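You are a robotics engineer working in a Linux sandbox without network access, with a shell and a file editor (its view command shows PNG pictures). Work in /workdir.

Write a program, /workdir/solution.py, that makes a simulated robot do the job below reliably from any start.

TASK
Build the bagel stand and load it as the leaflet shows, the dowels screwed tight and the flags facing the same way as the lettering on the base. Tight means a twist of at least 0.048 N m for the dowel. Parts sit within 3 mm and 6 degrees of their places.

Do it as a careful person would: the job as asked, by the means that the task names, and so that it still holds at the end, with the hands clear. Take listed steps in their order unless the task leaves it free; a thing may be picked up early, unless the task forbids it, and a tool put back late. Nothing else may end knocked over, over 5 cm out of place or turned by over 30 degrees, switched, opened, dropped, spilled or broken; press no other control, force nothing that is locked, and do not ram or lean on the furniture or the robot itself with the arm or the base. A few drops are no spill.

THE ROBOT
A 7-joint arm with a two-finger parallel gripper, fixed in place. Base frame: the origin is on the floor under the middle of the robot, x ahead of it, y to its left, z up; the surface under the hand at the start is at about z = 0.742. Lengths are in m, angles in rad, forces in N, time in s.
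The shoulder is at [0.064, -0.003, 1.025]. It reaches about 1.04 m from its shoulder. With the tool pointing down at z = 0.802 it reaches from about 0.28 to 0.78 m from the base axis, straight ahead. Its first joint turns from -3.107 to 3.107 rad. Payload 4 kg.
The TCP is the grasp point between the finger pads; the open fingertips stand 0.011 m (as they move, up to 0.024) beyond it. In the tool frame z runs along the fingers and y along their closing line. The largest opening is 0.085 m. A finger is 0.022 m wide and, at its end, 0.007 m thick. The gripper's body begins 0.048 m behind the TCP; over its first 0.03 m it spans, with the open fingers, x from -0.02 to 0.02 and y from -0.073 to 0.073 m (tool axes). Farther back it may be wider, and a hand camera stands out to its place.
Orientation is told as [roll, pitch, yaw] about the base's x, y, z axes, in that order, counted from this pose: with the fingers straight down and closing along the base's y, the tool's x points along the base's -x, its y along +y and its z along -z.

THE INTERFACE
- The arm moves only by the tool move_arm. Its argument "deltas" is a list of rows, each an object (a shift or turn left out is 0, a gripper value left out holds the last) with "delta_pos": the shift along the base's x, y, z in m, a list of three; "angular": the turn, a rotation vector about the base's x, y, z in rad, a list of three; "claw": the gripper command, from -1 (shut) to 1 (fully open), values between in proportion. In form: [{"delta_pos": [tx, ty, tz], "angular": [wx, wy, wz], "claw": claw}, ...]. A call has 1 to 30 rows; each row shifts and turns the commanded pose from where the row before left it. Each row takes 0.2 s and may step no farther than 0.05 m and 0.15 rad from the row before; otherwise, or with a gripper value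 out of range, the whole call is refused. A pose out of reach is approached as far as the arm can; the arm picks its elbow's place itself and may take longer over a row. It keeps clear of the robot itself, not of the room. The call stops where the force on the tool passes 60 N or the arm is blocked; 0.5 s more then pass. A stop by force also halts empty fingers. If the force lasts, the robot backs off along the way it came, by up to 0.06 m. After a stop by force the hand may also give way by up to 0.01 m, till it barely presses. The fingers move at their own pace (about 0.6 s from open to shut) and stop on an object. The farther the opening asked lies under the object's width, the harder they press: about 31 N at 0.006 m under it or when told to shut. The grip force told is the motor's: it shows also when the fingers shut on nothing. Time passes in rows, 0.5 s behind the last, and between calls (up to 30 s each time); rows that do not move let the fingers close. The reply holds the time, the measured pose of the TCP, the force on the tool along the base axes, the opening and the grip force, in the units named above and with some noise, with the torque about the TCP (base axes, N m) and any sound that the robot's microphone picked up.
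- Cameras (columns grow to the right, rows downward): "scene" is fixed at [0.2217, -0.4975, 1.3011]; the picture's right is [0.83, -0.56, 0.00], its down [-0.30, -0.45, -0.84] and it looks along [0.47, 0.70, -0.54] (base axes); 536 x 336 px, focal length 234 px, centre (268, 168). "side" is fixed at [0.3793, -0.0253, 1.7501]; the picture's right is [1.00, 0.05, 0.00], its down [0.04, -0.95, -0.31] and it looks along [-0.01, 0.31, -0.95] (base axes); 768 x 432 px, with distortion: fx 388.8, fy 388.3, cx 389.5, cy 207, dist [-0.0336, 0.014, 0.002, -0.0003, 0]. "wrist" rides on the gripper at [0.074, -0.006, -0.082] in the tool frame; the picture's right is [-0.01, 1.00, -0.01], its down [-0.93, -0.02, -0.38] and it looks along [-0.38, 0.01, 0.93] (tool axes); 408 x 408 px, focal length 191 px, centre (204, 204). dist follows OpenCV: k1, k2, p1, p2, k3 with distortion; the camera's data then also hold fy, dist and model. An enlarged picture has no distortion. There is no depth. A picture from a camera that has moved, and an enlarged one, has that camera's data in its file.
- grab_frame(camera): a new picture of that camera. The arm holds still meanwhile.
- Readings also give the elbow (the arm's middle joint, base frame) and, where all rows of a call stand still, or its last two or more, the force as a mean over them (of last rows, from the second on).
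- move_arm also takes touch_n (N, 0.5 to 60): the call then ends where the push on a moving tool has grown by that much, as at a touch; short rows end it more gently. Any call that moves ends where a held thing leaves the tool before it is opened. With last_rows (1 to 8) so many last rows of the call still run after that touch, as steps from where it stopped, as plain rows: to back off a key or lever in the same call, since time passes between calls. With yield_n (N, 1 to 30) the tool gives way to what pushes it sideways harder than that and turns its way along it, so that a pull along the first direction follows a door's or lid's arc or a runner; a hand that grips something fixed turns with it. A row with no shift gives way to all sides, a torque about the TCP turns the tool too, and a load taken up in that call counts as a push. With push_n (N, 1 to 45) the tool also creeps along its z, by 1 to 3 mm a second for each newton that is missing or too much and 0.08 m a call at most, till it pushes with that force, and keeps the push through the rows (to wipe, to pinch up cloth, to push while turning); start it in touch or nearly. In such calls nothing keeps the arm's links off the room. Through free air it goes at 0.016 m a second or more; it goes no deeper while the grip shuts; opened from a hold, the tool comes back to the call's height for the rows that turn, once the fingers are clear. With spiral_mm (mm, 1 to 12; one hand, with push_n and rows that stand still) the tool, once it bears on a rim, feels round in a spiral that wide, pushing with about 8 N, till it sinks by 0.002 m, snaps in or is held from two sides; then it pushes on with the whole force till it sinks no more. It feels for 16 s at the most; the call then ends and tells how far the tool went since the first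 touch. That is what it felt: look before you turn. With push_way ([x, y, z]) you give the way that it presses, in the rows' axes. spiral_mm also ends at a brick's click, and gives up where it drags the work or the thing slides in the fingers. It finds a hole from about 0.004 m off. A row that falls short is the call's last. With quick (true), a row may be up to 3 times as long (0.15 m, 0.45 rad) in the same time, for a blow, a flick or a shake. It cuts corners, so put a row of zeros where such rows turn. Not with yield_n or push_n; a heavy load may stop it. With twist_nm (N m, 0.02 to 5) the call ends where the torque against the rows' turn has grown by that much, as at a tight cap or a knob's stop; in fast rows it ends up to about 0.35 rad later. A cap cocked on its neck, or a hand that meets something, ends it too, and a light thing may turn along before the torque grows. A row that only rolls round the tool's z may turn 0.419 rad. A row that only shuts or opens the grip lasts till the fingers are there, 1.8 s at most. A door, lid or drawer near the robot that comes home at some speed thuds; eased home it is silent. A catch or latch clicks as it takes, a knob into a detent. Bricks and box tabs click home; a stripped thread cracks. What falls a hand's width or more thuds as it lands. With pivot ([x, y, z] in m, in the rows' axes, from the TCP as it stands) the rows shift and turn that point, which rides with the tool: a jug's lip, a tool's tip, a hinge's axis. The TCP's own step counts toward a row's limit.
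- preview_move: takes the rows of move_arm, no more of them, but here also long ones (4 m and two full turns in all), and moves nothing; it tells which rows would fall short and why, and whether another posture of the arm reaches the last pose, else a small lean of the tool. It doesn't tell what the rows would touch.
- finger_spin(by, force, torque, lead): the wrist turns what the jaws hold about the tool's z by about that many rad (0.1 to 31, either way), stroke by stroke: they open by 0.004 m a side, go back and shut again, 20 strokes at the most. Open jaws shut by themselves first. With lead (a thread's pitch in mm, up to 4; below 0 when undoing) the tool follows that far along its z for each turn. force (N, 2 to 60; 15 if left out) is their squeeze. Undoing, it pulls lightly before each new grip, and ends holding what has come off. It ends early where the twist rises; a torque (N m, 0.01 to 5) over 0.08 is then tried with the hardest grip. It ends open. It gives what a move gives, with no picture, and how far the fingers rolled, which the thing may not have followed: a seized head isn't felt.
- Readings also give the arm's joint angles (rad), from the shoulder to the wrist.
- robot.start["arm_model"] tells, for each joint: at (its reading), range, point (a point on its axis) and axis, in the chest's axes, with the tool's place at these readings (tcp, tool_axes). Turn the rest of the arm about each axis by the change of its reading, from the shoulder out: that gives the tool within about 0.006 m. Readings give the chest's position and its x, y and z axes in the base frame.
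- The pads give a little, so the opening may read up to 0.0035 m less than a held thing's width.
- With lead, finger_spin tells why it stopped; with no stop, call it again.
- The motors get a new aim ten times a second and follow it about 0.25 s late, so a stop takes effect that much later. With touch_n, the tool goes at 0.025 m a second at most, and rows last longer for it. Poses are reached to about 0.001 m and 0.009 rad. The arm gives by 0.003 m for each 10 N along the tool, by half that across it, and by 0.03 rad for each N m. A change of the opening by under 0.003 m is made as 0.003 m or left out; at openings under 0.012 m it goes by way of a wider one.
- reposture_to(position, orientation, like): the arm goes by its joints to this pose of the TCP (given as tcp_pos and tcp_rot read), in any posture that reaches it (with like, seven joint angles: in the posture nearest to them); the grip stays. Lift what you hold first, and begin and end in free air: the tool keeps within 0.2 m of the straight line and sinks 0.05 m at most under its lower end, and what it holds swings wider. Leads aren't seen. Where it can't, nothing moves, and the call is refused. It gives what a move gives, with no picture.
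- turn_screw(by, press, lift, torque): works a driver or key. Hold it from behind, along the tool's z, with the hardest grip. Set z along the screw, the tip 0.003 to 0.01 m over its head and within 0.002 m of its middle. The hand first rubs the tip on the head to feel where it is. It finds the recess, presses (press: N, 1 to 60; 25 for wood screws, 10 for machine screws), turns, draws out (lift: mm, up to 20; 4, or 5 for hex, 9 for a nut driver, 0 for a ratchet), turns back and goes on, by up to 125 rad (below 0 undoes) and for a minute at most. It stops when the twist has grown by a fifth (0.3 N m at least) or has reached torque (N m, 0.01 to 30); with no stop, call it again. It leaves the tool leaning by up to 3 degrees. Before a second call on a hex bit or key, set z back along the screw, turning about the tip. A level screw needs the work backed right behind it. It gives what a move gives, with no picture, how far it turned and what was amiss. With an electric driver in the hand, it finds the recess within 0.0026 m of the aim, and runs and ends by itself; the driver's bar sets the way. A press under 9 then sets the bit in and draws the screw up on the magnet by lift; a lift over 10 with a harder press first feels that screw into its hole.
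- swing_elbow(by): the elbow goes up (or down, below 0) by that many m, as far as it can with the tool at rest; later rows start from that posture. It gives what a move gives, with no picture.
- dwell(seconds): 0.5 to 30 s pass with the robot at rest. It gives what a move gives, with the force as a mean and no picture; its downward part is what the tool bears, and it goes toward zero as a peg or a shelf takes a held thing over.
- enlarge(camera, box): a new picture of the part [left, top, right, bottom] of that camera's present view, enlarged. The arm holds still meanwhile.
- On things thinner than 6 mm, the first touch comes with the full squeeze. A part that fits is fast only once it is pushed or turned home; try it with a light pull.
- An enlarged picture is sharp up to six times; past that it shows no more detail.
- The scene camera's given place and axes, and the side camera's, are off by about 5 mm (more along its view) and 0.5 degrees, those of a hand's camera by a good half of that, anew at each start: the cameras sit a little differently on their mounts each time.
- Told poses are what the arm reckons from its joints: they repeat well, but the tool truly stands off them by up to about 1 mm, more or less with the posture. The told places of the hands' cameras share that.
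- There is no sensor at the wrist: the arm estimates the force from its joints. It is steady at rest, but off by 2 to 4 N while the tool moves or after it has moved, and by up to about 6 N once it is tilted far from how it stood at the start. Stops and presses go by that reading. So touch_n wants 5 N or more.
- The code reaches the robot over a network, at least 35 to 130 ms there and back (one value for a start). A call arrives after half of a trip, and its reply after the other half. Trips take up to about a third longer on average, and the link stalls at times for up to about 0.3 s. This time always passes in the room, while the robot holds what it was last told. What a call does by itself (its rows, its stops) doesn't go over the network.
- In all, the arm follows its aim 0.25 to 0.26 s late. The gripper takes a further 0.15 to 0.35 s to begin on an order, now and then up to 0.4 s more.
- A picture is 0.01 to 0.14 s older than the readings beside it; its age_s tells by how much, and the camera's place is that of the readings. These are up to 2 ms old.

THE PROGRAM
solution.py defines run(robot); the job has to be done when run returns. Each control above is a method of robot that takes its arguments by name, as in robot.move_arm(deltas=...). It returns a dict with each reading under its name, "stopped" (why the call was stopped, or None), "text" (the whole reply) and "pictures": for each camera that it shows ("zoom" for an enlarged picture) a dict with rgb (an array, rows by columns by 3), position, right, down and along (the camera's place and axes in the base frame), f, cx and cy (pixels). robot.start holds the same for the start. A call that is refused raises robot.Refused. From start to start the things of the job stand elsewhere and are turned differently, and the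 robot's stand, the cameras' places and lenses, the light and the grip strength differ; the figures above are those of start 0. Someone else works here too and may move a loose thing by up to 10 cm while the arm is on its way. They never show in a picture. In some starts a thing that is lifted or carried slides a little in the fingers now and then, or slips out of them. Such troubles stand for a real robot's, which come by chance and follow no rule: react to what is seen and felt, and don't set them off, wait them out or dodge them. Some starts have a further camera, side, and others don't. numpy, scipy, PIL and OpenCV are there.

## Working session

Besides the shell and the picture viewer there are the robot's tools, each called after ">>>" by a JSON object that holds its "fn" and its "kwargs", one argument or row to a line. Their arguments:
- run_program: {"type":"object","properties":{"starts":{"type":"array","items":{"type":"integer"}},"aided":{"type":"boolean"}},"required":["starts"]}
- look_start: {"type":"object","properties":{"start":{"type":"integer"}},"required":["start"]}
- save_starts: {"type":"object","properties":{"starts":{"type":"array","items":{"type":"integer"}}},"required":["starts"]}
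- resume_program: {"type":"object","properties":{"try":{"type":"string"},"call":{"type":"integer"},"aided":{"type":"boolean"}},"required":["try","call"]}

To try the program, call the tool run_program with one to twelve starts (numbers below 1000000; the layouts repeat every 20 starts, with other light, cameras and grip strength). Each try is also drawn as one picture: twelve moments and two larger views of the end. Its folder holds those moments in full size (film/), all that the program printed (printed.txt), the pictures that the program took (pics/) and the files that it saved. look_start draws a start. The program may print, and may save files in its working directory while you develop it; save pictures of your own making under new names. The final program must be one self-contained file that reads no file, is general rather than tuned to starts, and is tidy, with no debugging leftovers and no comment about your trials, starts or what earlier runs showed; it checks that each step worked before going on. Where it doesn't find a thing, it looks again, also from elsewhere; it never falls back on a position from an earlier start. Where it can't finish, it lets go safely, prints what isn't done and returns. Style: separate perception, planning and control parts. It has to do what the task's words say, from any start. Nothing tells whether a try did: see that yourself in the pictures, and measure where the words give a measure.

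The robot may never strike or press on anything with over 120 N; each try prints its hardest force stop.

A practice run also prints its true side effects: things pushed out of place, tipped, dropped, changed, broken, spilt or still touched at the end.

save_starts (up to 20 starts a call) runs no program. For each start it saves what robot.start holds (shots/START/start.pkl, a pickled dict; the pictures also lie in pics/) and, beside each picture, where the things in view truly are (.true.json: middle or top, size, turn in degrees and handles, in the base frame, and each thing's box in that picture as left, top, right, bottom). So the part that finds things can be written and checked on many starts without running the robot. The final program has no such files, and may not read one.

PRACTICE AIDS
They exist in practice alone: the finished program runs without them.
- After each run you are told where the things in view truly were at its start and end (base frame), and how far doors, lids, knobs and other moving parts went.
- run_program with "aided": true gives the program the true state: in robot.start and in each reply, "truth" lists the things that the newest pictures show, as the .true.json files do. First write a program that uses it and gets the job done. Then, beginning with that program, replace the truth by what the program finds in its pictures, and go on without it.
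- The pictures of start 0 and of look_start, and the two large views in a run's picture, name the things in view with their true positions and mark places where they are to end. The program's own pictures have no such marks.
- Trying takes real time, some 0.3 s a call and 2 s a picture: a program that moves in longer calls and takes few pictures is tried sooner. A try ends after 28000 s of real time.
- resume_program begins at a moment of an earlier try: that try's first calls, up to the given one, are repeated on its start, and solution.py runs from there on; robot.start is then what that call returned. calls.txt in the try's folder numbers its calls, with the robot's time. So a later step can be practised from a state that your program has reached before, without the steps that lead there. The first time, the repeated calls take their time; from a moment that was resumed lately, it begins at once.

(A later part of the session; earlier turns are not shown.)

View /workdir/v/a.png

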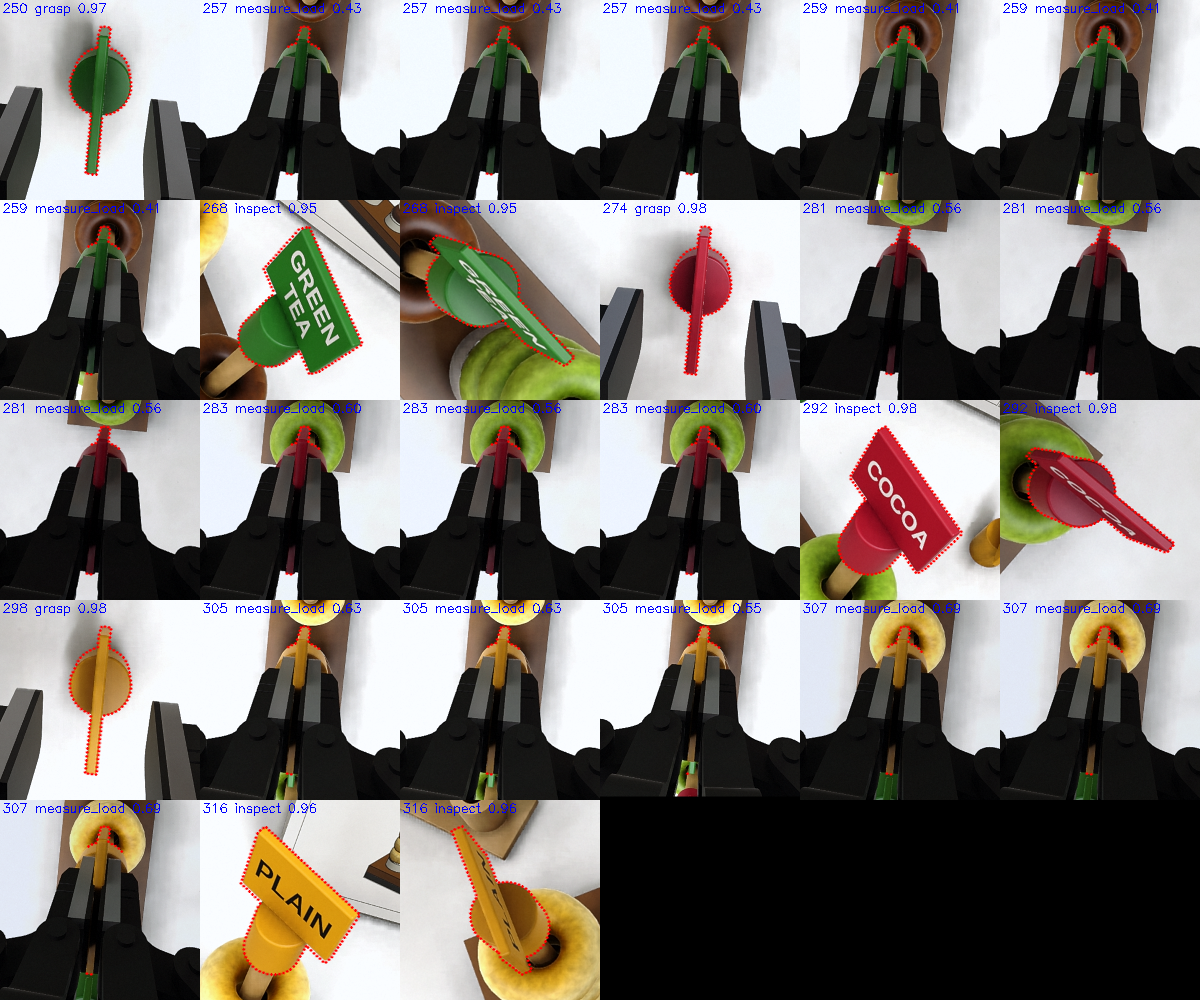

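```bash
cd /workdir && ls && wc -l src/* && cat src/1_geometry.py
```

```text
dev
pics
runs
shots
solution.py
src
start0
v
  299 src/1_geometry.py
  546 src/2_perception.py
  466 src/3_planning.py
  569 src/4_control.py
 1880 total
"""Build the bagel stand and load it as its leaflet shows.

The file has four parts: geometry (frames and the shapes of things), perception
(pictures to poses), planning (poses to grasps and paths) and control (the job).
Poses are 4 x 4 matrices in the base frame; units are m, rad and N.
"""
import copy
import itertools
from contextlib import suppress
from dataclasses import dataclass, field, replace
from functools import cached_property

import cv2
import numpy as np
from scipy.ndimage import maximum_filter
from scipy.optimize import least_squares
from scipy.spatial import ConvexHull
from scipy.spatial.transform import Rotation

# ======================================================================== geometry

UP = np.array([0.0, 0.0, 1.0])
inverse = np.linalg.inv
norm = np.linalg.norm


def unit(v):
    return v / np.maximum(norm(v, axis=-1, keepdims=True), 1e-12)


def wrap(angle, period=2 * np.pi):
    return (angle + period / 2) % period - period / 2


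def toward(angle):
    """The level unit vector with this bearing."""
    return np.array([np.cos(angle), np.sin(angle), 0.0])


def bearing(v):
    return np.arctan2(v[1], v[0])


def angle_between(a, b):
    return np.arctan2(norm(np.cross(a, b)), a @ b)


def turn(rotation_vector):
    return cv2.Rodrigues(np.asarray(rotation_vector, float))[0]


def turn_vector(axes):
    return Rotation.from_matrix(axes).as_rotvec()


def swing(a, b):
    """The shortest rotation vector that takes direction a to direction b."""
    return unit(np.cross(a, b)) * angle_between(a, b)


def pose_of(position=(0, 0, 0), axes=np.eye(3)):
    pose = np.eye(4)
    pose[:3, :3], pose[:3, 3] = axes, position
    return pose


def upright(position, yaw=0.0):
    return pose_of(position, turn(yaw * UP))


def shifted(pose, shift):
    return pose_of(pose[:3, 3] + shift, pose[:3, :3])


def apply(pose, points):
    return np.asarray(points, float) @ pose[:3, :3].T + pose[:3, 3]


def tilt_of(pose):
    return angle_between(pose[:3, 2], UP)


def level_distance(a, b):
    return norm(a[:2, 3] - b[:2, 3])


def is_near(a, b, distance, angle):
    return norm((a - b)[:3, 3]) < distance and norm(turn_vector(a[:3, :3].T @ b[:3, :3])) < angle


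def circle(radius, z, count=32):
    angles = np.arange(count) * 2 * np.pi / count
    return np.column_stack([radius * np.cos(angles), radius * np.sin(angles), np.full(count, z)])


def lathe(*profile):
    """Points on a solid of revolution whose profile is given as (radius, z) pairs."""
    return np.vstack([circle(radius, z) for radius, z in profile])


def corners(*spans):
    return np.array(list(itertools.product(*spans)), float)


@dataclass
class Solid:
    """A box with rounded upright edges; with the greatest rounding, a cylinder."""
    pose: np.ndarray
    half: np.ndarray
    rounding: float = 0.0

    def distance(self, points):
        """Signed distance of points from the surface."""
        local = np.abs((points - self.pose[:3, 3]) @ self.pose[:3, :3]) - self.half
        across = self._corner(local[..., 0] + self.rounding, local[..., 1] + self.rounding)
        return self._corner(across - self.rounding, local[..., 2])

    @staticmethod
    def _corner(a, b):
        return np.hypot(np.maximum(a, 0), np.maximum(b, 0)) + np.minimum(np.maximum(a, b), 0)


def block(length, width, bottom, top):
    return Solid(pose_of((bottom + top) / 2 * UP), np.array([length, width, top - bottom]) / 2)


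def cylinder(radius, bottom, top):
    return replace(block(2 * radius, 2 * radius, bottom, top), rounding=radius)


# ---- The kit, at its nominal size. Each part's z runs up its axis as it sits in the stand.

PITCH = 0.09
BASE_LENGTH, BASE_WIDTH, BASE_HEIGHT, INSERT_RADIUS = 0.27, 0.095, 0.030, 0.004
DOWEL_RADIUS, POST_HEIGHT, STUD_RADIUS, STUD_LENGTH = 0.006, 0.135, 0.003, 0.012
THREAD_LEAD_MM, THREAD_TRAVEL = 1.0, 0.004
RACK_FLOOR, RACK_RADIUS, CUP_HEIGHT, CUP_RADIUS = 0.006, 0.03, 0.034, 0.016
COLLAR_RADIUS, COLLAR_HEIGHT, COLLAR_BORE, COLLAR_CHAMFER = 0.027, 0.016, 0.0066, 0.002
BAGEL_RADIUS, BAGEL_HEIGHT, BAGEL_BORE = 0.0296, 0.023, 0.0092
SOCKET_RADIUS, SOCKET_HEIGHT, SOCKET_DEPTH = 0.013, 0.022, 0.018
PLATE_WIDTH, PLATE_HEIGHT, PLATE_THICKNESS = 0.05, 0.03, 0.004


@dataclass
class Shape:
    """A thing's form: convex pieces and sharp rims to see it by, solids to keep clear of."""
    pieces: list
    solids: list
    rims: list = field(default_factory=list)
    bore: float = 0.0

    def scaled(self, k):
        solids = [Solid(pose_of(s.pose[:3, 3] * k), s.half * k, s.rounding * k)
                  for s in self.solids]
        return Shape([p * k for p in self.pieces], solids, [r * k for r in self.rims],
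                     self.bore * k)

    @cached_property
    def points(self):
        return np.vstack(self.pieces)

    @property
    def bottom(self):
        return self.points[:, 2].min()

    @property
    def height(self):
        return np.ptp(self.points[:, 2])

    def solids_at(self, pose):
        return [replace(solid, pose=pose @ solid.pose) for solid in self.solids]

    def resting(self, axes, level):
        """The pose, over the origin, in which it rests on that level with these axes."""
        return pose_of((level - (self.points @ axes[2]).min()) * UP, axes)


def base_shape():
    """Origin: the middle hole. The lettering is on the side toward -y."""
    x, y = np.array([-0.5, 0.5]) * BASE_LENGTH, np.array([-0.5, 0.5]) * BASE_WIDTH
    return Shape([corners(x, y, (-BASE_HEIGHT, 0))],
                 [block(BASE_LENGTH, BASE_WIDTH, -BASE_HEIGHT, 0)], [corners(x, y, (0,))])


def dowel_shape():
    """Origin: the middle of its top."""
    shaft = lathe((DOWEL_RADIUS, -POST_HEIGHT), (DOWEL_RADIUS, -0.005), (0.004, 0))
    foot = -POST_HEIGHT - STUD_LENGTH
    stud = lathe((STUD_RADIUS, -POST_HEIGHT), (STUD_RADIUS, foot + 0.001), (0.002, foot))
    return Shape([shaft, stud], [cylinder(DOWEL_RADIUS, -POST_HEIGHT, 0)])


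def collar_shape():
    """Origin: its middle."""
    top = COLLAR_HEIGHT / 2
    rims = [circle(COLLAR_RADIUS, top), circle(COLLAR_BORE + COLLAR_CHAMFER, top),
            circle(COLLAR_BORE, top - COLLAR_CHAMFER)]
    return Shape([lathe((COLLAR_RADIUS, -top), (COLLAR_RADIUS, top))],
                 [cylinder(COLLAR_RADIUS, -top, top)], rims, COLLAR_BORE)


def bagel_shape():
    """Origin: its middle."""
    top, tube = BAGEL_HEIGHT / 2, (BAGEL_RADIUS - BAGEL_BORE) / 2
    loop = circle(1, 0, 20)[:, [0, 2, 1]]
    section = np.sign(loop) * np.abs(loop) ** 0.85 * [tube, 0, top] + [BAGEL_BORE + tube, 0, 0]
    sections = [section @ turn(a * UP).T for a in np.linspace(0, 2 * np.pi, 25)]
    return Shape([np.vstack(pair) for pair in zip(sections, sections[1:])],
                 [cylinder(BAGEL_RADIUS, -top, top)], bore=BAGEL_BORE)


def flag_shape():
    """Origin: where the plate meets the socket. The plate runs along x."""
    x, y = np.array([-0.5, 0.5]) * PLATE_WIDTH, np.array([-0.5, 0.5]) * PLATE_THICKNESS
    socket = lathe((SOCKET_RADIUS, -SOCKET_HEIGHT), (SOCKET_RADIUS, 0))
    return Shape([socket, corners(x, y, (0, PLATE_HEIGHT))],
                 [cylinder(SOCKET_RADIUS, -SOCKET_HEIGHT, 0),
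                  block(PLATE_WIDTH, PLATE_THICKNESS, 0, PLATE_HEIGHT)])


def kit_shapes(scale):
    makers = dict(base=base_shape, dowel=dowel_shape, collar=collar_shape, bagel=bagel_shape,
                  flag=flag_shape)
    return {kind: make().scaled(scale) for kind, make in makers.items()}


@dataclass(eq=False)
class Thing:
    """A shape at a pose. Below the height hidden_under, it is inside something else."""
    kind: str
    colour: str
    shape: Shape
    pose: np.ndarray
    match: float = 0.0
    hidden_under: float = 0.0

    @property
    def position(self):
        return self.pose[:3, 3]

    @property
    def points(self):
        return apply(self.pose, self.shape.points)

    @property
    def middle(self):
        return (self.points.min(axis=0) + self.points.max(axis=0)) / 2

    @property
    def pieces(self):
        return [apply(self.pose, piece) for piece in self.shape.pieces]

    @property
    def solids(self):
        return self.shape.solids_at(self.pose)

    def at(self, pose):
        return replace(self, pose=pose)

    def spun(self, angle):
        """The thing turned about its own axis."""
        return self.at(self.pose @ upright((0, 0, 0), angle))


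# ---- The hand, in the tool frame. The camera stands out toward +x.

MAX_OPENING, PAD_HALF_WIDTH, PAD_LENGTH = 0.085, 0.011, 0.0375


def hand_axes(heading, lean=0.0):
    """Tool axes with the camera's side toward heading and the fingers leaning out that way."""
    x = np.cos(lean) * toward(heading) + np.sin(lean) * UP
    z = np.sin(lean) * toward(heading) - np.cos(lean) * UP
    return np.column_stack([x, toward(heading - np.pi / 2), z])


def finger_reach(opening):
    """How far the fingertips stand beyond the TCP; they swing forward as they shut."""
    return np.interp(opening, [0.0, 0.02, 0.035, 0.052, 0.07, MAX_OPENING],
                     [0.024, 0.0238, 0.0227, 0.0203, 0.0161, 0.011])


def finger_pieces(opening):
    """Convex pieces of both fingers with their links, each as the corners of a sheared box."""
    tip, inner, pad = finger_reach(opening), opening / 2, (-PAD_HALF_WIDTH, PAD_HALF_WIDTH)
    root = tip - PAD_LENGTH

    def link(x, near, near_z, far, far_z):
        return np.array([(a, y[k], z) for a in (-x, x) for k in (0, 1)
                         for y, z in ((far, far_z), (near, near_z))])

    finger = [corners(pad, (inner, inner + 0.007), (root, tip)),
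              corners(pad, (inner + 0.007, inner + 0.014), (root, tip - 0.004)),
              link(0.015, (inner, inner + 0.016), root, (inner, inner + 0.033), root - 0.01),
              link(0.019, (inner, inner + 0.033), root - 0.01, (0.01, 0.066 + inner / 6), -0.085)]
    return finger + [piece * [1, -1, 1] for piece in finger]


PALM = corners((-0.02, 0.02), (-0.03, 0.03), (-0.1, -0.048))
```

```bash
cd /workdir && cat src/2_perception.py
```

```text
# ====================================================================== perception

# Colour classes: least and most hue (degrees), least saturation, least and most value.
COLOURS = dict(wood=(0, 52, 0.30, 0.05, 0.80), beech=(18, 56, 0.22, 0.15, 9),
               golden=(24, 58, 0.25, 0.25, 9), brown=(-25, 32, 0.22, 0.04, 0.62),
               lime=(56, 102, 0.28, 0.15, 9), yellow=(26, 60, 0.40, 0.22, 9),
               red=(-35, 19, 0.42, 0.16, 9), green=(96, 170, 0.34, 0.08, 0.80))
KIT_COLOURS = dict(dowel=("beech",), collar=("white",), bagel=("golden", "brown", "lime"),
                   flag=("yellow", "red", "green"))
MAP_CELL = 0.002
FAIR_MATCH, SURE_MATCH = 0.55, 0.72


def told_pose(picture):
    axes = np.column_stack([picture[name] for name in ("right", "down", "along")])
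    return pose_of(picture["position"], turn(turn_vector(axes)))


def hull_of(pixels):
    """Indices of the pixels on their convex hull, in order."""
    return cv2.convexHull(pixels.astype(np.float32), returnPoints=False)[:, 0]


def paint_hulls(size, clouds):
    mask = np.zeros(size, np.uint8)
    for pixels in clouds:
        polygon = np.clip(pixels[hull_of(pixels)], -3e4, 3e4)
        cv2.fillConvexPoly(mask, np.round(polygon).astype(np.int32), 1)
    return mask


def sample(image, pixels):
    """Values of an image at fractional pixels; zero outside of it."""
    grid = pixels.reshape(len(pixels), -1, 2).astype(np.float32)
    values = cv2.remap(image, grid, None, cv2.INTER_LINEAR)
    return values.reshape(pixels.shape[:-1] + image.shape[2:])


def paper_colour(rgb):
    """The colour cast of a picture, from its palest pixels that are not burnt out."""
    pixels = rgb.reshape(-1, 3).astype(np.float32)
    pixels = pixels[pixels.max(1) <= max(248, np.percentile(pixels.max(1), 10))]
    pale = np.median(pixels[pixels.min(1) >= np.percentile(pixels.min(1), 75)], axis=0) + 1
    return pale / pale.mean()


class View:
    """A picture of the hand's camera, with its true pose and the region that the hand hides."""

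    def __init__(self, picture, mount_error, cast, hand_pieces):
        self.picture, self.cast = picture, cast
        self.pose = told_pose(picture) @ mount_error
        self.eye, self.f = self.pose[:3, 3], picture["f"]
        self.centre = np.array([picture["cx"], picture["cy"]]) - 0.5
        self.free = np.pad(np.ones(np.subtract(picture["rgb"].shape[:2], 2), np.float32), 1)
        self._hide(hand_pieces)
        self._masks = {}

    def _hide(self, pieces):
        hidden = paint_hulls(self.free.shape, [self.project(piece) for piece in pieces])
        margin = 2 * int(0.006 * self.f) + 3
        self.free = self.free * (1 - cv2.dilate(hidden, np.ones((margin, margin))))

    def without(self, things):
        """The same view with the regions of these things left out."""
        view = copy.copy(self)
        view._hide([piece for thing in things for piece in thing.pieces])
        return view

    @cached_property
    def rgb(self):
        balanced = self.picture["rgb"] / (255 * self.cast)
        return cv2.GaussianBlur(balanced.astype(np.float32), (0, 0), 0.7)

    @cached_property
    def hsv(self):
        """Hue from -90 to 270 degrees, saturation, and value against the picture's white."""
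        hue, saturation, value = cv2.split(cv2.cvtColor(self.rgb, cv2.COLOR_RGB2HSV))
        white = max(np.percentile(self.rgb.min(axis=2), 90), 0.6)
        return (hue + 90) % 360 - 90, saturation, value / np.float32(white)

    def mask(self, colour):
        if colour not in self._masks:
            hue, saturation, value = self.hsv
            if colour == "white":
                found = (saturation < 0.2) & (value > 0.4)
            else:
                first, last, strong, dark, light = COLOURS[colour]
                found = ((hue > first) & (hue < last) & (saturation > strong)
                         & (value > dark) & (value < light))
            self._masks[colour] = found.astype(np.float32)
        return self._masks[colour]

    def project(self, points):
        local = (points - self.eye) @ self.pose[:3, :3]
        return self.centre + self.f * local[..., :2] / np.maximum(local[..., 2:], 0.004)

    def rays(self, pixels):
        flat = (np.asarray(pixels, float) - self.centre) / self.f
        return unit(flat @ self.pose[:3, :2].T + self.pose[:3, 2])

    def on_level(self, pixels, z):
        rays = self.rays(pixels)
        return self.eye + rays * (z - self.eye[2]) / rays[..., 2:]

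    def sees(self, points):
        return sample(self.free, self.project(points)) > 0.99

    def pixel_size(self, point):
        return max((point - self.eye) @ self.pose[:3, 2], 0.02) / self.f


# ---- Fitting a shape's outline to the edges in pictures.

def outline(thing, view, count=110):
    """Points along the outline that the view shows of a thing, with their outward normals."""
    pieces = thing.pieces
    from_above = apply(inverse(thing.pose), view.eye)[2] > thing.shape.points[:, 2].max()
    rims = [apply(thing.pose, rim) for rim in thing.shape.rims if from_above]
    pixels = view.project(thing.points)
    origin, zoom = pixels.min(axis=0), 400 / max(np.ptp(pixels, axis=0).max(), 1)

    def drawn(points):
        return (view.project(points) - origin) * zoom + 10

    def border(cloud):
        flat = drawn(cloud)
        order = hull_of(flat)
        order = np.append(order, order[0])
        loop = cloud[order]
        run = np.append(0, np.cumsum(norm(np.diff(flat[order], axis=0), axis=1)))
        steps = max(int(run[-1] * count / 1200), 4)
        place = np.interp((np.arange(steps) + 0.5) * run[-1] / steps, run, np.arange(len(run)))
        a, b = loop[place.astype(int)], loop[np.minimum(place.astype(int) + 1, len(loop) - 1)]
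        points = a + (b - a) * (place % 1)[:, None]
        normals = unit(np.cross(a - view.eye, b - a))
        return points, normals * np.sign(np.sum(normals * (points - cloud.mean(0)), 1))[:, None]

    points, normals = map(np.vstack, zip(*map(border, pieces)))
    body = paint_hulls((420, 420), [drawn(piece) for piece in pieces])
    outward = unit(drawn(points + 0.001 * normals) - drawn(points))
    bare = sample(body, drawn(points) + 2 * outward) == 0
    points, normals = map(np.vstack, zip((points[bare], normals[bare]), *map(border, rims)))
    exposed = points[:, 2] > thing.hidden_under
    seen = exposed & view.sees(points + 0.001 * normals) & view.sees(points - 0.001 * normals)
    return points[seen], normals[seen], seen.sum() / max(exposed.sum(), 20)


def edges_across(view, points, normals, reach, keep=4):
    """For each point, the offsets along its normal and the weights of the strongest edges."""
    step = max(0.6 * view.pixel_size(points.mean(axis=0)), reach / 30)
    offsets = step * np.arange(-int(reach / step) - 4, int(reach / step) + 5)
    lines = points[:, None] + offsets[:, None] * normals[:, None]
    along = unit(np.cross(normals, points - view.eye))[:, None] * max(step, 0.0004)
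    colours = sum(sample(view.rgb, view.project(lines + k * along)) for k in (-1, 0, 1)) / 3
    visible = view.sees(lines)
    change = norm(colours[:, 2:] - colours[:, :-2], axis=2) * visible[:, 2:] * visible[:, :-2]
    before, middle, after = change[:, :-2], change[:, 1:-1], change[:, 2:]
    peaks = middle * ((middle > before) & (middle >= after))
    between = 0.5 * (after - before) / np.maximum(2 * middle - before - after, 1e-6)
    best = np.argsort(-peaks, axis=1)[:, :keep]
    strength = np.take_along_axis(peaks, best, 1)
    places = np.take_along_axis(offsets[2:-2] + step * np.clip(between, -1, 1), best, 1)
    grain = np.clip(3.5 * np.percentile(middle[middle > 0], 25) if middle.any() else 0, 0.02, 0.06)
    clear = strength ** 3 / (strength ** 3 + grain ** 3)
    return places, clear * (0.6 + 0.4 * strength / np.maximum(strength[:, :1], 1e-6))


def slack(shift=0.0, rise=0.0, tilt=0.0, yaw=0.0):
    """How far a guessed pose may be off: spreads of its shift and turn in the base's axes."""
    return np.diag([shift, shift, rise, tilt, tilt, yaw])


def edge_evidence(thing, views, spread, share):
    """Outline points' sensitivities to a change of pose, their edges and their precision."""
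    found = []
    for view in views:
        points, normals, seen = outline(thing, view)
        if seen < 0.15:
            continue
        gains = np.hstack([normals, np.cross(points - thing.position, normals)]) @ spread
        precision = max(0.0003, 0.6 * view.pixel_size(thing.position))
        reach = 3 * precision + 2.5 * share * np.percentile(norm(gains, axis=1), 90)
        found.append((gains, *edges_across(view, points, normals, reach),
                      np.full(len(points), precision)))
    return [np.concatenate(column) for column in zip(*found)]


def snap_to_edges(evidence, moved, share, tries):
    """The change of pose, in units of its spread, that lays the outline on most edges."""
    gains, places, weights, precision = evidence
    change = np.random.default_rng(0).normal(size=(tries, gains.shape[1])) * share
    change[0] = 0
    blur = 0.5 * share * np.median(norm(gains, axis=1))
    trust = min(1.0, 60 / len(gains))
    for fade in (1, 0.7, 0.5, 0.3, 0.2, 0.1, 0, 0, 0):
        width = np.hypot(precision, fade * blur)
        misses = places - (change @ gains.T)[..., None]
        pull = weights * np.exp(-0.5 * (misses / width[:, None]) ** 2)
        total = pull.sum(axis=2)
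        aim = (pull * places).sum(axis=2) / np.maximum(total, 1e-9)
        weighted = (trust * total / (total + 0.2) / width ** 2)[:, None] * gains.T
        change = np.linalg.solve(weighted @ gains + np.eye(gains.shape[1]),
                                 weighted @ aim[..., None] - moved[:, None])[..., 0]
    merit = pull.max(axis=2).mean(axis=1) - 0.004 * np.sum((moved + change) ** 2, axis=1)
    return change[np.argmax(merit)]


def edge_share(thing, view, points, normals):
    """The share of these outline points that lie on an edge of the picture."""
    near = 0.0007 + 0.7 * view.pixel_size(thing.position)
    places, weights = edges_across(view, points, normals, 3 * near, keep=3)
    return (weights * np.exp(-0.5 * (places / near) ** 4)).max(axis=1).mean()


def colour_share(thing, view):
    """The share of a thing's silhouette that has its colour."""
    floor = [-np.inf, -np.inf, thing.hidden_under]
    body = paint_hulls(view.free.shape, [view.project(np.maximum(p, floor)) for p in thing.pieces])
    depth = cv2.distanceTransform(body, cv2.DIST_L2, 3) * view.free
    core = depth > min(2 + 0.0007 / view.pixel_size(thing.position), 0.6 * depth.max())
    return view.mask(thing.colour)[core].sum() / max(core.sum(), 1)


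def evenness(ring, view):
    """1 where a ring's face changes gently all the way round, 0 where it has holes or print."""
    side = np.sign((view.eye - ring.position) @ ring.pose[:3, 2])
    radius = (ring.shape.bore + ring.shape.solids[0].half[0]) / 2
    crest = apply(ring.pose, circle(radius, side * ring.shape.height / 2, 48))
    light, seen = sample(view.rgb, view.project(crest)).max(axis=1) + 0.1, view.sees(crest)
    jumps = np.abs(light - np.roll(light, 2)) * (seen & np.roll(seen, 2)) / light.max()
    return np.interp(np.percentile(jumps, 88), [0.2, 0.45], [1, 0])


def match_of(thing, views):
    """0 to 1: how well the views bear out a thing's outline and colour."""
    usual_edges, usual_colour = dict(bagel=(0.82, 0.9), dowel=(0.85, 0.9),
                                     flag=(1.0, 0.7)).get(thing.kind, (0.95, 0.85))
    merits, weights = [], []
    for view in views:
        points, normals, seen = outline(thing, view)
        if seen > 0.15:
            merits.append(min(1.0, edge_share(thing, view, points, normals) / usual_edges)
                          * min(1.0, colour_share(thing, view) / usual_colour)
                          * (evenness(thing, view) if thing.shape.bore else 1))
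            weights.append(seen)
    return float(np.dot(merits, weights) / max(sum(weights), 0.3))


def fit(guess, views, spread):
    """The thing moved from its guessed pose to where the views show it, with its match."""
    thing, moved = guess, np.zeros(spread.shape[1])
    for share, tries in ((1.0, 40), (0.35, 12), (0.1, 1)):
        evidence = edge_evidence(thing, views, spread, share)
        if not evidence:
            return replace(guess, match=0.0)
        change = snap_to_edges(evidence, moved, share, tries)
        moved, step = moved + change, spread @ change
        thing = thing.at(pose_of(thing.position + step[:3], turn(step[3:]) @ thing.pose[:3, :3]))
    return replace(thing, match=match_of(thing, views))


def fit_held(guess, view, hand):
    """A thing between the fingers, which may have slid along the pads and turned between them."""
    across, fits = hand[:3, 1], []
    for shift, tilt in ((0.002, 0.015), (0.004, 0.06), (0.006, 0.15)):
        spread = np.zeros((6, 5))
        spread[:3, :3] = np.column_stack([shift * np.cross(UP, across), 0.001 * across,
                                          0.75 * shift * UP])
        spread[3:, 3:] = np.column_stack([tilt * across,
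                                          0.03 * (guess.kind == "flag") * guess.pose[:3, 2]])
        fits.append(fit(guess, [view], spread))
        if fits[-1].match > 0.85:
            break
    return max(fits, key=lambda thing: thing.match - 0.03 * fits.index(thing))


# ---- Finding things without a guess.

class TableMap:
    """Several views laid over one another on level planes round a point of the table."""

    def __init__(self, views, middle, radius, cell=MAP_CELL):
        self.views, self.cell = views, cell
        self.corner, self.size = middle[:2] - radius, int(2 * radius / cell)
        self._layers = {}

    def lay_out(self, view, image, z):
        plane = np.array([[self.cell, 0, self.corner[0]], [0, self.cell, self.corner[1]],
                          [0, 0, z]]) - np.outer(view.eye, UP)
        lens = np.array([[view.f, 0, view.centre[0]], [0, view.f, view.centre[1]], UP])
        return cv2.warpPerspective(image, lens @ view.pose[:3, :3].T @ plane, (self.size,) * 2,
                                   flags=cv2.INTER_LINEAR | cv2.WARP_INVERSE_MAP)

    def blend(self, images, z):
        """The mean and the least of what the views show at each cell of a level."""
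        seen = np.array([self.lay_out(view, view.free, z) > 0.99 for view in self.views])
        values = np.array([self.lay_out(*pair, z) for pair in zip(self.views, images)])
        mean = (values * seen).sum(axis=0) / np.maximum(seen.sum(axis=0), 1)
        return mean.astype(np.float32), np.where(seen, values, np.float32(1)).min(axis=0)

    def layer(self, colour, z):
        key = colour, round(z, 3)
        if key not in self._layers:
            self._layers[key] = self.blend([view.mask(colour) for view in self.views], z)
        return self._layers[key]

    def stencil(self, thing, z):
        """Which cells round the origin a thing fills at a level, and which lie just outside."""
        half = int((norm(thing.points[:, :2], axis=1).max() + 0.014) / self.cell)
        x, y = np.meshgrid(*[np.arange(-half, half + 1) * self.cell] * 2)
        cells = np.dstack([x, y, np.full_like(x, z)])
        gap = np.min([solid.distance(cells) for solid in thing.solids], axis=0)
        bore = np.hypot(x, y) - thing.shape.bore if thing.shape.bore else np.ones_like(x)
        areas = [(gap < 0.0003) & (bore > 0.002), (gap > 0.005) & (gap < 0.012), bore < -0.0025]
        return [(area / area.sum()).astype(np.float32) for area in areas if area.any()]

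    def likeness(self, thing, z):
        """For each cell, how well the thing's section at a level fits when it stands there."""
        inside, *outside = self.stencil(thing, z)
        mean, least = self.layer(thing.colour, z)
        filled = cv2.filter2D(mean, -1, inside)
        if thing.colour == "white":
            light = self.blend([view.hsv[2] for view in self.views], z)[0]
            face, hole = cv2.filter2D(light, -1, inside), cv2.filter2D(light, -1, outside[1])
            uneven = np.sqrt(np.abs(cv2.filter2D(light ** 2, -1, inside) - face ** 2))
            return filled * np.tanh(4 * (face - hole - 2 * uneven)) * (face > 0.75)
        return filled - np.mean([cv2.filter2D(least, -1, area) for area in outside], axis=0)

    def candidates(self, thing, levels, yaws, most, least=0.35):
        """The likeliest places for a thing that is given as it would rest over the origin."""
        turned = [thing.at(upright((0, 0, 0), yaw) @ thing.pose) for yaw in yaws]
        scores = np.array([np.mean([self.likeness(t, z) for z in levels], axis=0) for t in turned])
        best = scores.max(axis=0)
        peaks = np.argwhere((best == maximum_filter(best, int(0.04 / self.cell))) & (best > least))
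        found = []
        for row, column in sorted(peaks, key=lambda cell: -best[tuple(cell)]):
            guess = turned[np.argmax(scores[:, row, column])]
            shift = np.append(self.corner + self.cell * np.array([column, row]), 0)
            guess = replace(guess, pose=shifted(guess.pose, shift), match=best[row, column])
            if all(level_distance(guess.pose, other.pose) > 0.02 for other in found):
                found.append(guess)
            if len(found) == most:
                break
        return found


def half_turn(steps):
    return np.arange(steps) * np.pi / steps


def base_candidates(views, middle, table, shape, least):
    """Where the base may be, the likeliest first; which end is which stays open."""
    base = Thing("base", "wood", shape, shape.resting(np.eye(3), table))
    chart = TableMap(views, middle, 0.6, 2 * MAP_CELL)
    return chart.candidates(base, [base.position[2] - 0.002], half_turn(36), 3, least)


def find_insert(view, guess, reach):
    """The pixel at the middle of the base's dark hole nearest to the guess, or None."""
    grey = view.rgb[..., :2].mean(axis=2)
    dark = (grey < 0.5 * np.median(grey[view.mask("wood") > 0] if view.mask("wood").any() else 0))
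    holes = []
    for contour in cv2.findContours(dark.astype(np.uint8), cv2.RETR_LIST, cv2.CHAIN_APPROX_NONE)[0]:
        if len(contour) < 12:
            continue
        rim = (1000 * (view.on_level(contour[:, 0], guess[2]) - guess))[:, :2].astype(np.float32)
        middle, sizes, _ = cv2.fitEllipse(rim)
        radii = np.array(sizes) / 2000 / INSERT_RADIUS
        smooth = abs(cv2.contourArea(rim) - np.pi * np.prod(sizes) / 4) < 0.05 * np.prod(sizes)
        if smooth and 0.6 < radii.min() and radii.max() < min(1.3, 1.2 * radii.min()):
            holes.append(np.append(middle, 0) / 1000)
    nearest = min(holes, key=norm, default=None)
    return None if nearest is None or norm(nearest) > reach else view.project(guess + nearest)


def hole_places(base_pose, scale):
    return apply(base_pose, np.outer([-1, 0, 1], [PITCH * scale, 0, 0]))


def calibrate(sightings, base_pose):
    """The base's pose, the kit's scale and the camera's mount error that explain the sightings.

    A sighting is (view, number of the hole, its pixel). The worst miss is returned as well.
    """
    first = np.concatenate([base_pose[:3, 3], [bearing(base_pose[:3, 0]), 1], np.zeros(6)])
    doubt = np.array([0.02, 0.02, 0.01, 0.2, 0.05] + [0.003, 0.003, 0.005] + [0.005] * 3)

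    def unpack(x):
        return upright(x[:3], x[3]), x[4], pose_of(x[5:8], turn(x[8:]))

    def misses(x):
        pose, scale, mount_error = unpack(x)
        holes, errors = hole_places(pose, scale), []
        for view, number, pixel in sightings:
            local = apply(inverse(told_pose(view.picture) @ mount_error), holes[number])
            errors.extend(local[:2] - local[2] * (pixel - view.centre) / view.f)
        return np.array(errors)

    best = least_squares(lambda x: np.append(misses(x) / 0.0002, (x - first) / doubt), first,
                         x_scale=doubt, loss="soft_l1", f_scale=2).x
    return *unpack(best), np.abs(misses(best)).max()


def side_face(base, side):
    """A grid of points on the middle of the base's long side toward +y (1) or -y (-1)."""
    length, width, height = 2 * base.shape.solids[0].half
    x, z = np.meshgrid(np.linspace(-0.2, 0.2, 200) * length, np.linspace(-0.2, -0.8, 24) * height)
    return apply(base.pose, np.dstack([x, np.full_like(x, side * width / 2), z]))


def lettering_score(view, face):
    """How strongly light and dark strokes alternate all along a side of the base."""
    grey = sample(view.rgb, view.project(face)).min(axis=2)
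    strokes = np.abs(cv2.blur(grey, (3, 5)) - cv2.blur(grey, (17, 5)))
    return float(np.median(strokes.mean(axis=0).reshape(10, -1).mean(axis=1)))


BASE_SLACK = slack(0.004, yaw=0.04)
RESTING_SLACK = dict(dowel=slack(0.004, 0.001, tilt=0.04), collar=slack(0.003, 0.0005),
                     bagel=slack(0.003, 0.0002), flag=slack(0.003, 0.0005, yaw=0.2))


def share_seen(view, thing):
    return view.sees(thing.points[::3]).mean()


def is_gone(thing, views):
    """Whether the views show the place of a thing, and not the thing."""
    views = [view for view in views if share_seen(view, thing) > 0.9]
    return bool(views) and fit(thing, views, RESTING_SLACK[thing.kind] / 2).match < 0.3


def refine(guess, views, spread, yaws=(0,)):
    """The best fit to those views that show the thing, from a guess that may be turned wrongly."""
    views = sorted(views, key=lambda view: -share_seen(view, guess))[:4]
    if share_seen(views[0], guess) < 0.6:
        return replace(guess, match=0.0)
    starts = [guess.at(pose_of(guess.position, turn(yaw * UP) @ guess.pose[:3, :3])) for yaw in yaws]
    best = max((fit(start, views, spread) for start in starts), key=lambda thing: thing.match)
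    if 0.25 < best.match < SURE_MATCH:
        best = max(best, fit(best, views, spread), key=lambda thing: thing.match)
    return best


def find_standing(chart, part, level):
    """Parts like this one that stand on a level the right way up; dowels stand in their rack."""
    part, yaws, most = part.at(part.shape.resting(np.eye(3), level)), [0], 6
    sections = dict(dowel=(0.45, 0.65, 0.85, 1.0), collar=(0.9,), bagel=(0.55,),
                    flag=(0.2, 0.55, 0.9))[part.kind]
    if part.kind == "dowel":
        part = replace(part, pose=shifted(part.pose, RACK_FLOOR * UP), hidden_under=level + CUP_HEIGHT)
    if part.kind == "flag":
        yaws, most = half_turn(12), 4
    guesses = chart.candidates(part, level + np.array(sections) * part.shape.height, yaws, most, 0.3)
    return [refine(guess, chart.views, RESTING_SLACK[part.kind], yaws[::4]) for guess in guesses]


def overlap(a, b):
    """Whether two things, as they were found, claim the same room."""
    return any(np.min(solid.distance(other.middle[None])) < 0.003
               for one, other in ((a, b), (b, a)) for solid in one.solids)


def best_distinct(things):
    """The things that match fairly well, without those that overlap a better one."""
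    kept = []
    for thing in sorted(things, key=lambda thing: -thing.match):
        if thing.match > FAIR_MATCH and not any(overlap(thing, other) for other in kept):
            kept.append(thing)
    return kept


def kit_parts(shapes):
    return [Thing(kind, colour, shapes[kind], np.eye(4))
            for kind, colours in KIT_COLOURS.items() for colour in colours]


# ---- Reading the leaflet's "from above" panel. The page is measured in widths of that panel.

PANEL_HEIGHT, PAGE_SIZE, PAGE_MIDDLE = 0.345, np.array([2.37, 1.72]), np.array([-0.56, 0.75])
PANEL_FOOT, PAGE_LEAN = 0.0167, 0.51


@dataclass
class Leaflet:
    """The colours of the bagels and flags on the posts from left to right, and the board."""
    bagels: tuple
    flags: tuple
    board: list
    match: float


def dark_quadrangles(view):
    """Corners of the dark four-sided patches that lie wholly in a view."""
    _, saturation, value = view.hsv
    dark = (value * (1 - saturation) < 0.4).astype(np.uint8)
    dark = cv2.morphologyEx(dark, cv2.MORPH_OPEN, np.ones((3, 3)))
    for contour in cv2.findContours(dark, cv2.RETR_LIST, cv2.CHAIN_APPROX_NONE)[0]:
        rough = cv2.approxPolyDP(contour, 0.025 * cv2.arcLength(contour, True), True)[:, 0]
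        pixels = contour[:, 0].astype(np.float32)
        if len(rough) != 4 or cv2.contourArea(contour) < 1200 or sample(view.free, pixels).min() < 1:
            continue
        sides = []
        for a, b in zip(rough, np.roll(rough, -1, axis=0)):
            along = (pixels - a) @ unit(b - a) / norm(b - a)
            off = norm(pixels - a - np.outer(along, b - a), axis=1)
            on_side = np.vstack([pixels[(np.abs(along - 0.5) < 0.4) & (off < 5)], a, b])
            dx, dy, x, y = cv2.fitLine(on_side, cv2.DIST_HUBER, 0, 0.01, 0.01)[:, 0]
            sides.append(np.cross([x, y, 1], [dx, dy, 0]))
        crossings = np.cross(np.roll(sides, 1, axis=0), sides)
        yield crossings[:, :2] / crossings[:, 2:]


def colour_order(view, page, radius, colours):
    """Which colour each of the panel's three discs has at a radius, and how clearly so."""
    ring = circle(radius, 0)
    ring = ring[np.abs(ring[:, 1]) > 0.4 * radius]
    discs = [cv2.perspectiveTransform((ring[None, :, :2] + [x, PANEL_HEIGHT / 2]), page)[0]
             for x in (-1 / 3, 0, 1 / 3)]
    return max((np.mean([sample(view.mask(colour), disc) for colour, disc in zip(order, discs)]),
                order) for order in itertools.permutations(colours))


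def read_leaflets(view, table):
    """What the view shows of panels with three loaded posts, on a board that stands on the table."""
    panel = np.array([[-0.5, 0, 0], [0.5, 0, 0], [0.5, PANEL_HEIGHT, 0], [-0.5, PANEL_HEIGHT, 0]])
    for quadrangle, first in itertools.product(dark_quadrangles(view), range(4)):
        pixels = np.roll(quadrangle, first, axis=0)
        left, right = view.on_level(pixels[:2], table + PANEL_FOOT)
        width = norm(right - left)
        pose = pose_of((left + right) / 2,
                       turn(bearing(right - left) * UP) @ turn([np.pi / 2 - PAGE_LEAN, 0, 0]))
        miss = np.abs(view.project(apply(pose, panel * width)) - pixels).max()
        if not 0.1 < width < 0.3 or miss > 0.12 * norm(pixels[1] - pixels[0]):
            continue
        page = cv2.getPerspectiveTransform(np.float32(panel[:, :2]), np.float32(pixels))
        bagel_match, bagels = colour_order(view, page, 0.075, KIT_COLOURS["bagel"])
        flag_match, flags = colour_order(view, page, 0.022, KIT_COLOURS["flag"])
        middle, half = PAGE_MIDDLE * width, PAGE_SIZE * width / 2
        board = [Solid(pose @ pose_of([*middle, -0.002]), np.append(half, 0.006)),
                 Solid(pose @ pose_of([*middle, -0.04]), np.append(half - 0.03, 0.03))]
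        if min(bagel_match, flag_match) > FAIR_MATCH:
            yield Leaflet(bagels, flags, board, bagel_match + flag_match - miss / 20)
```

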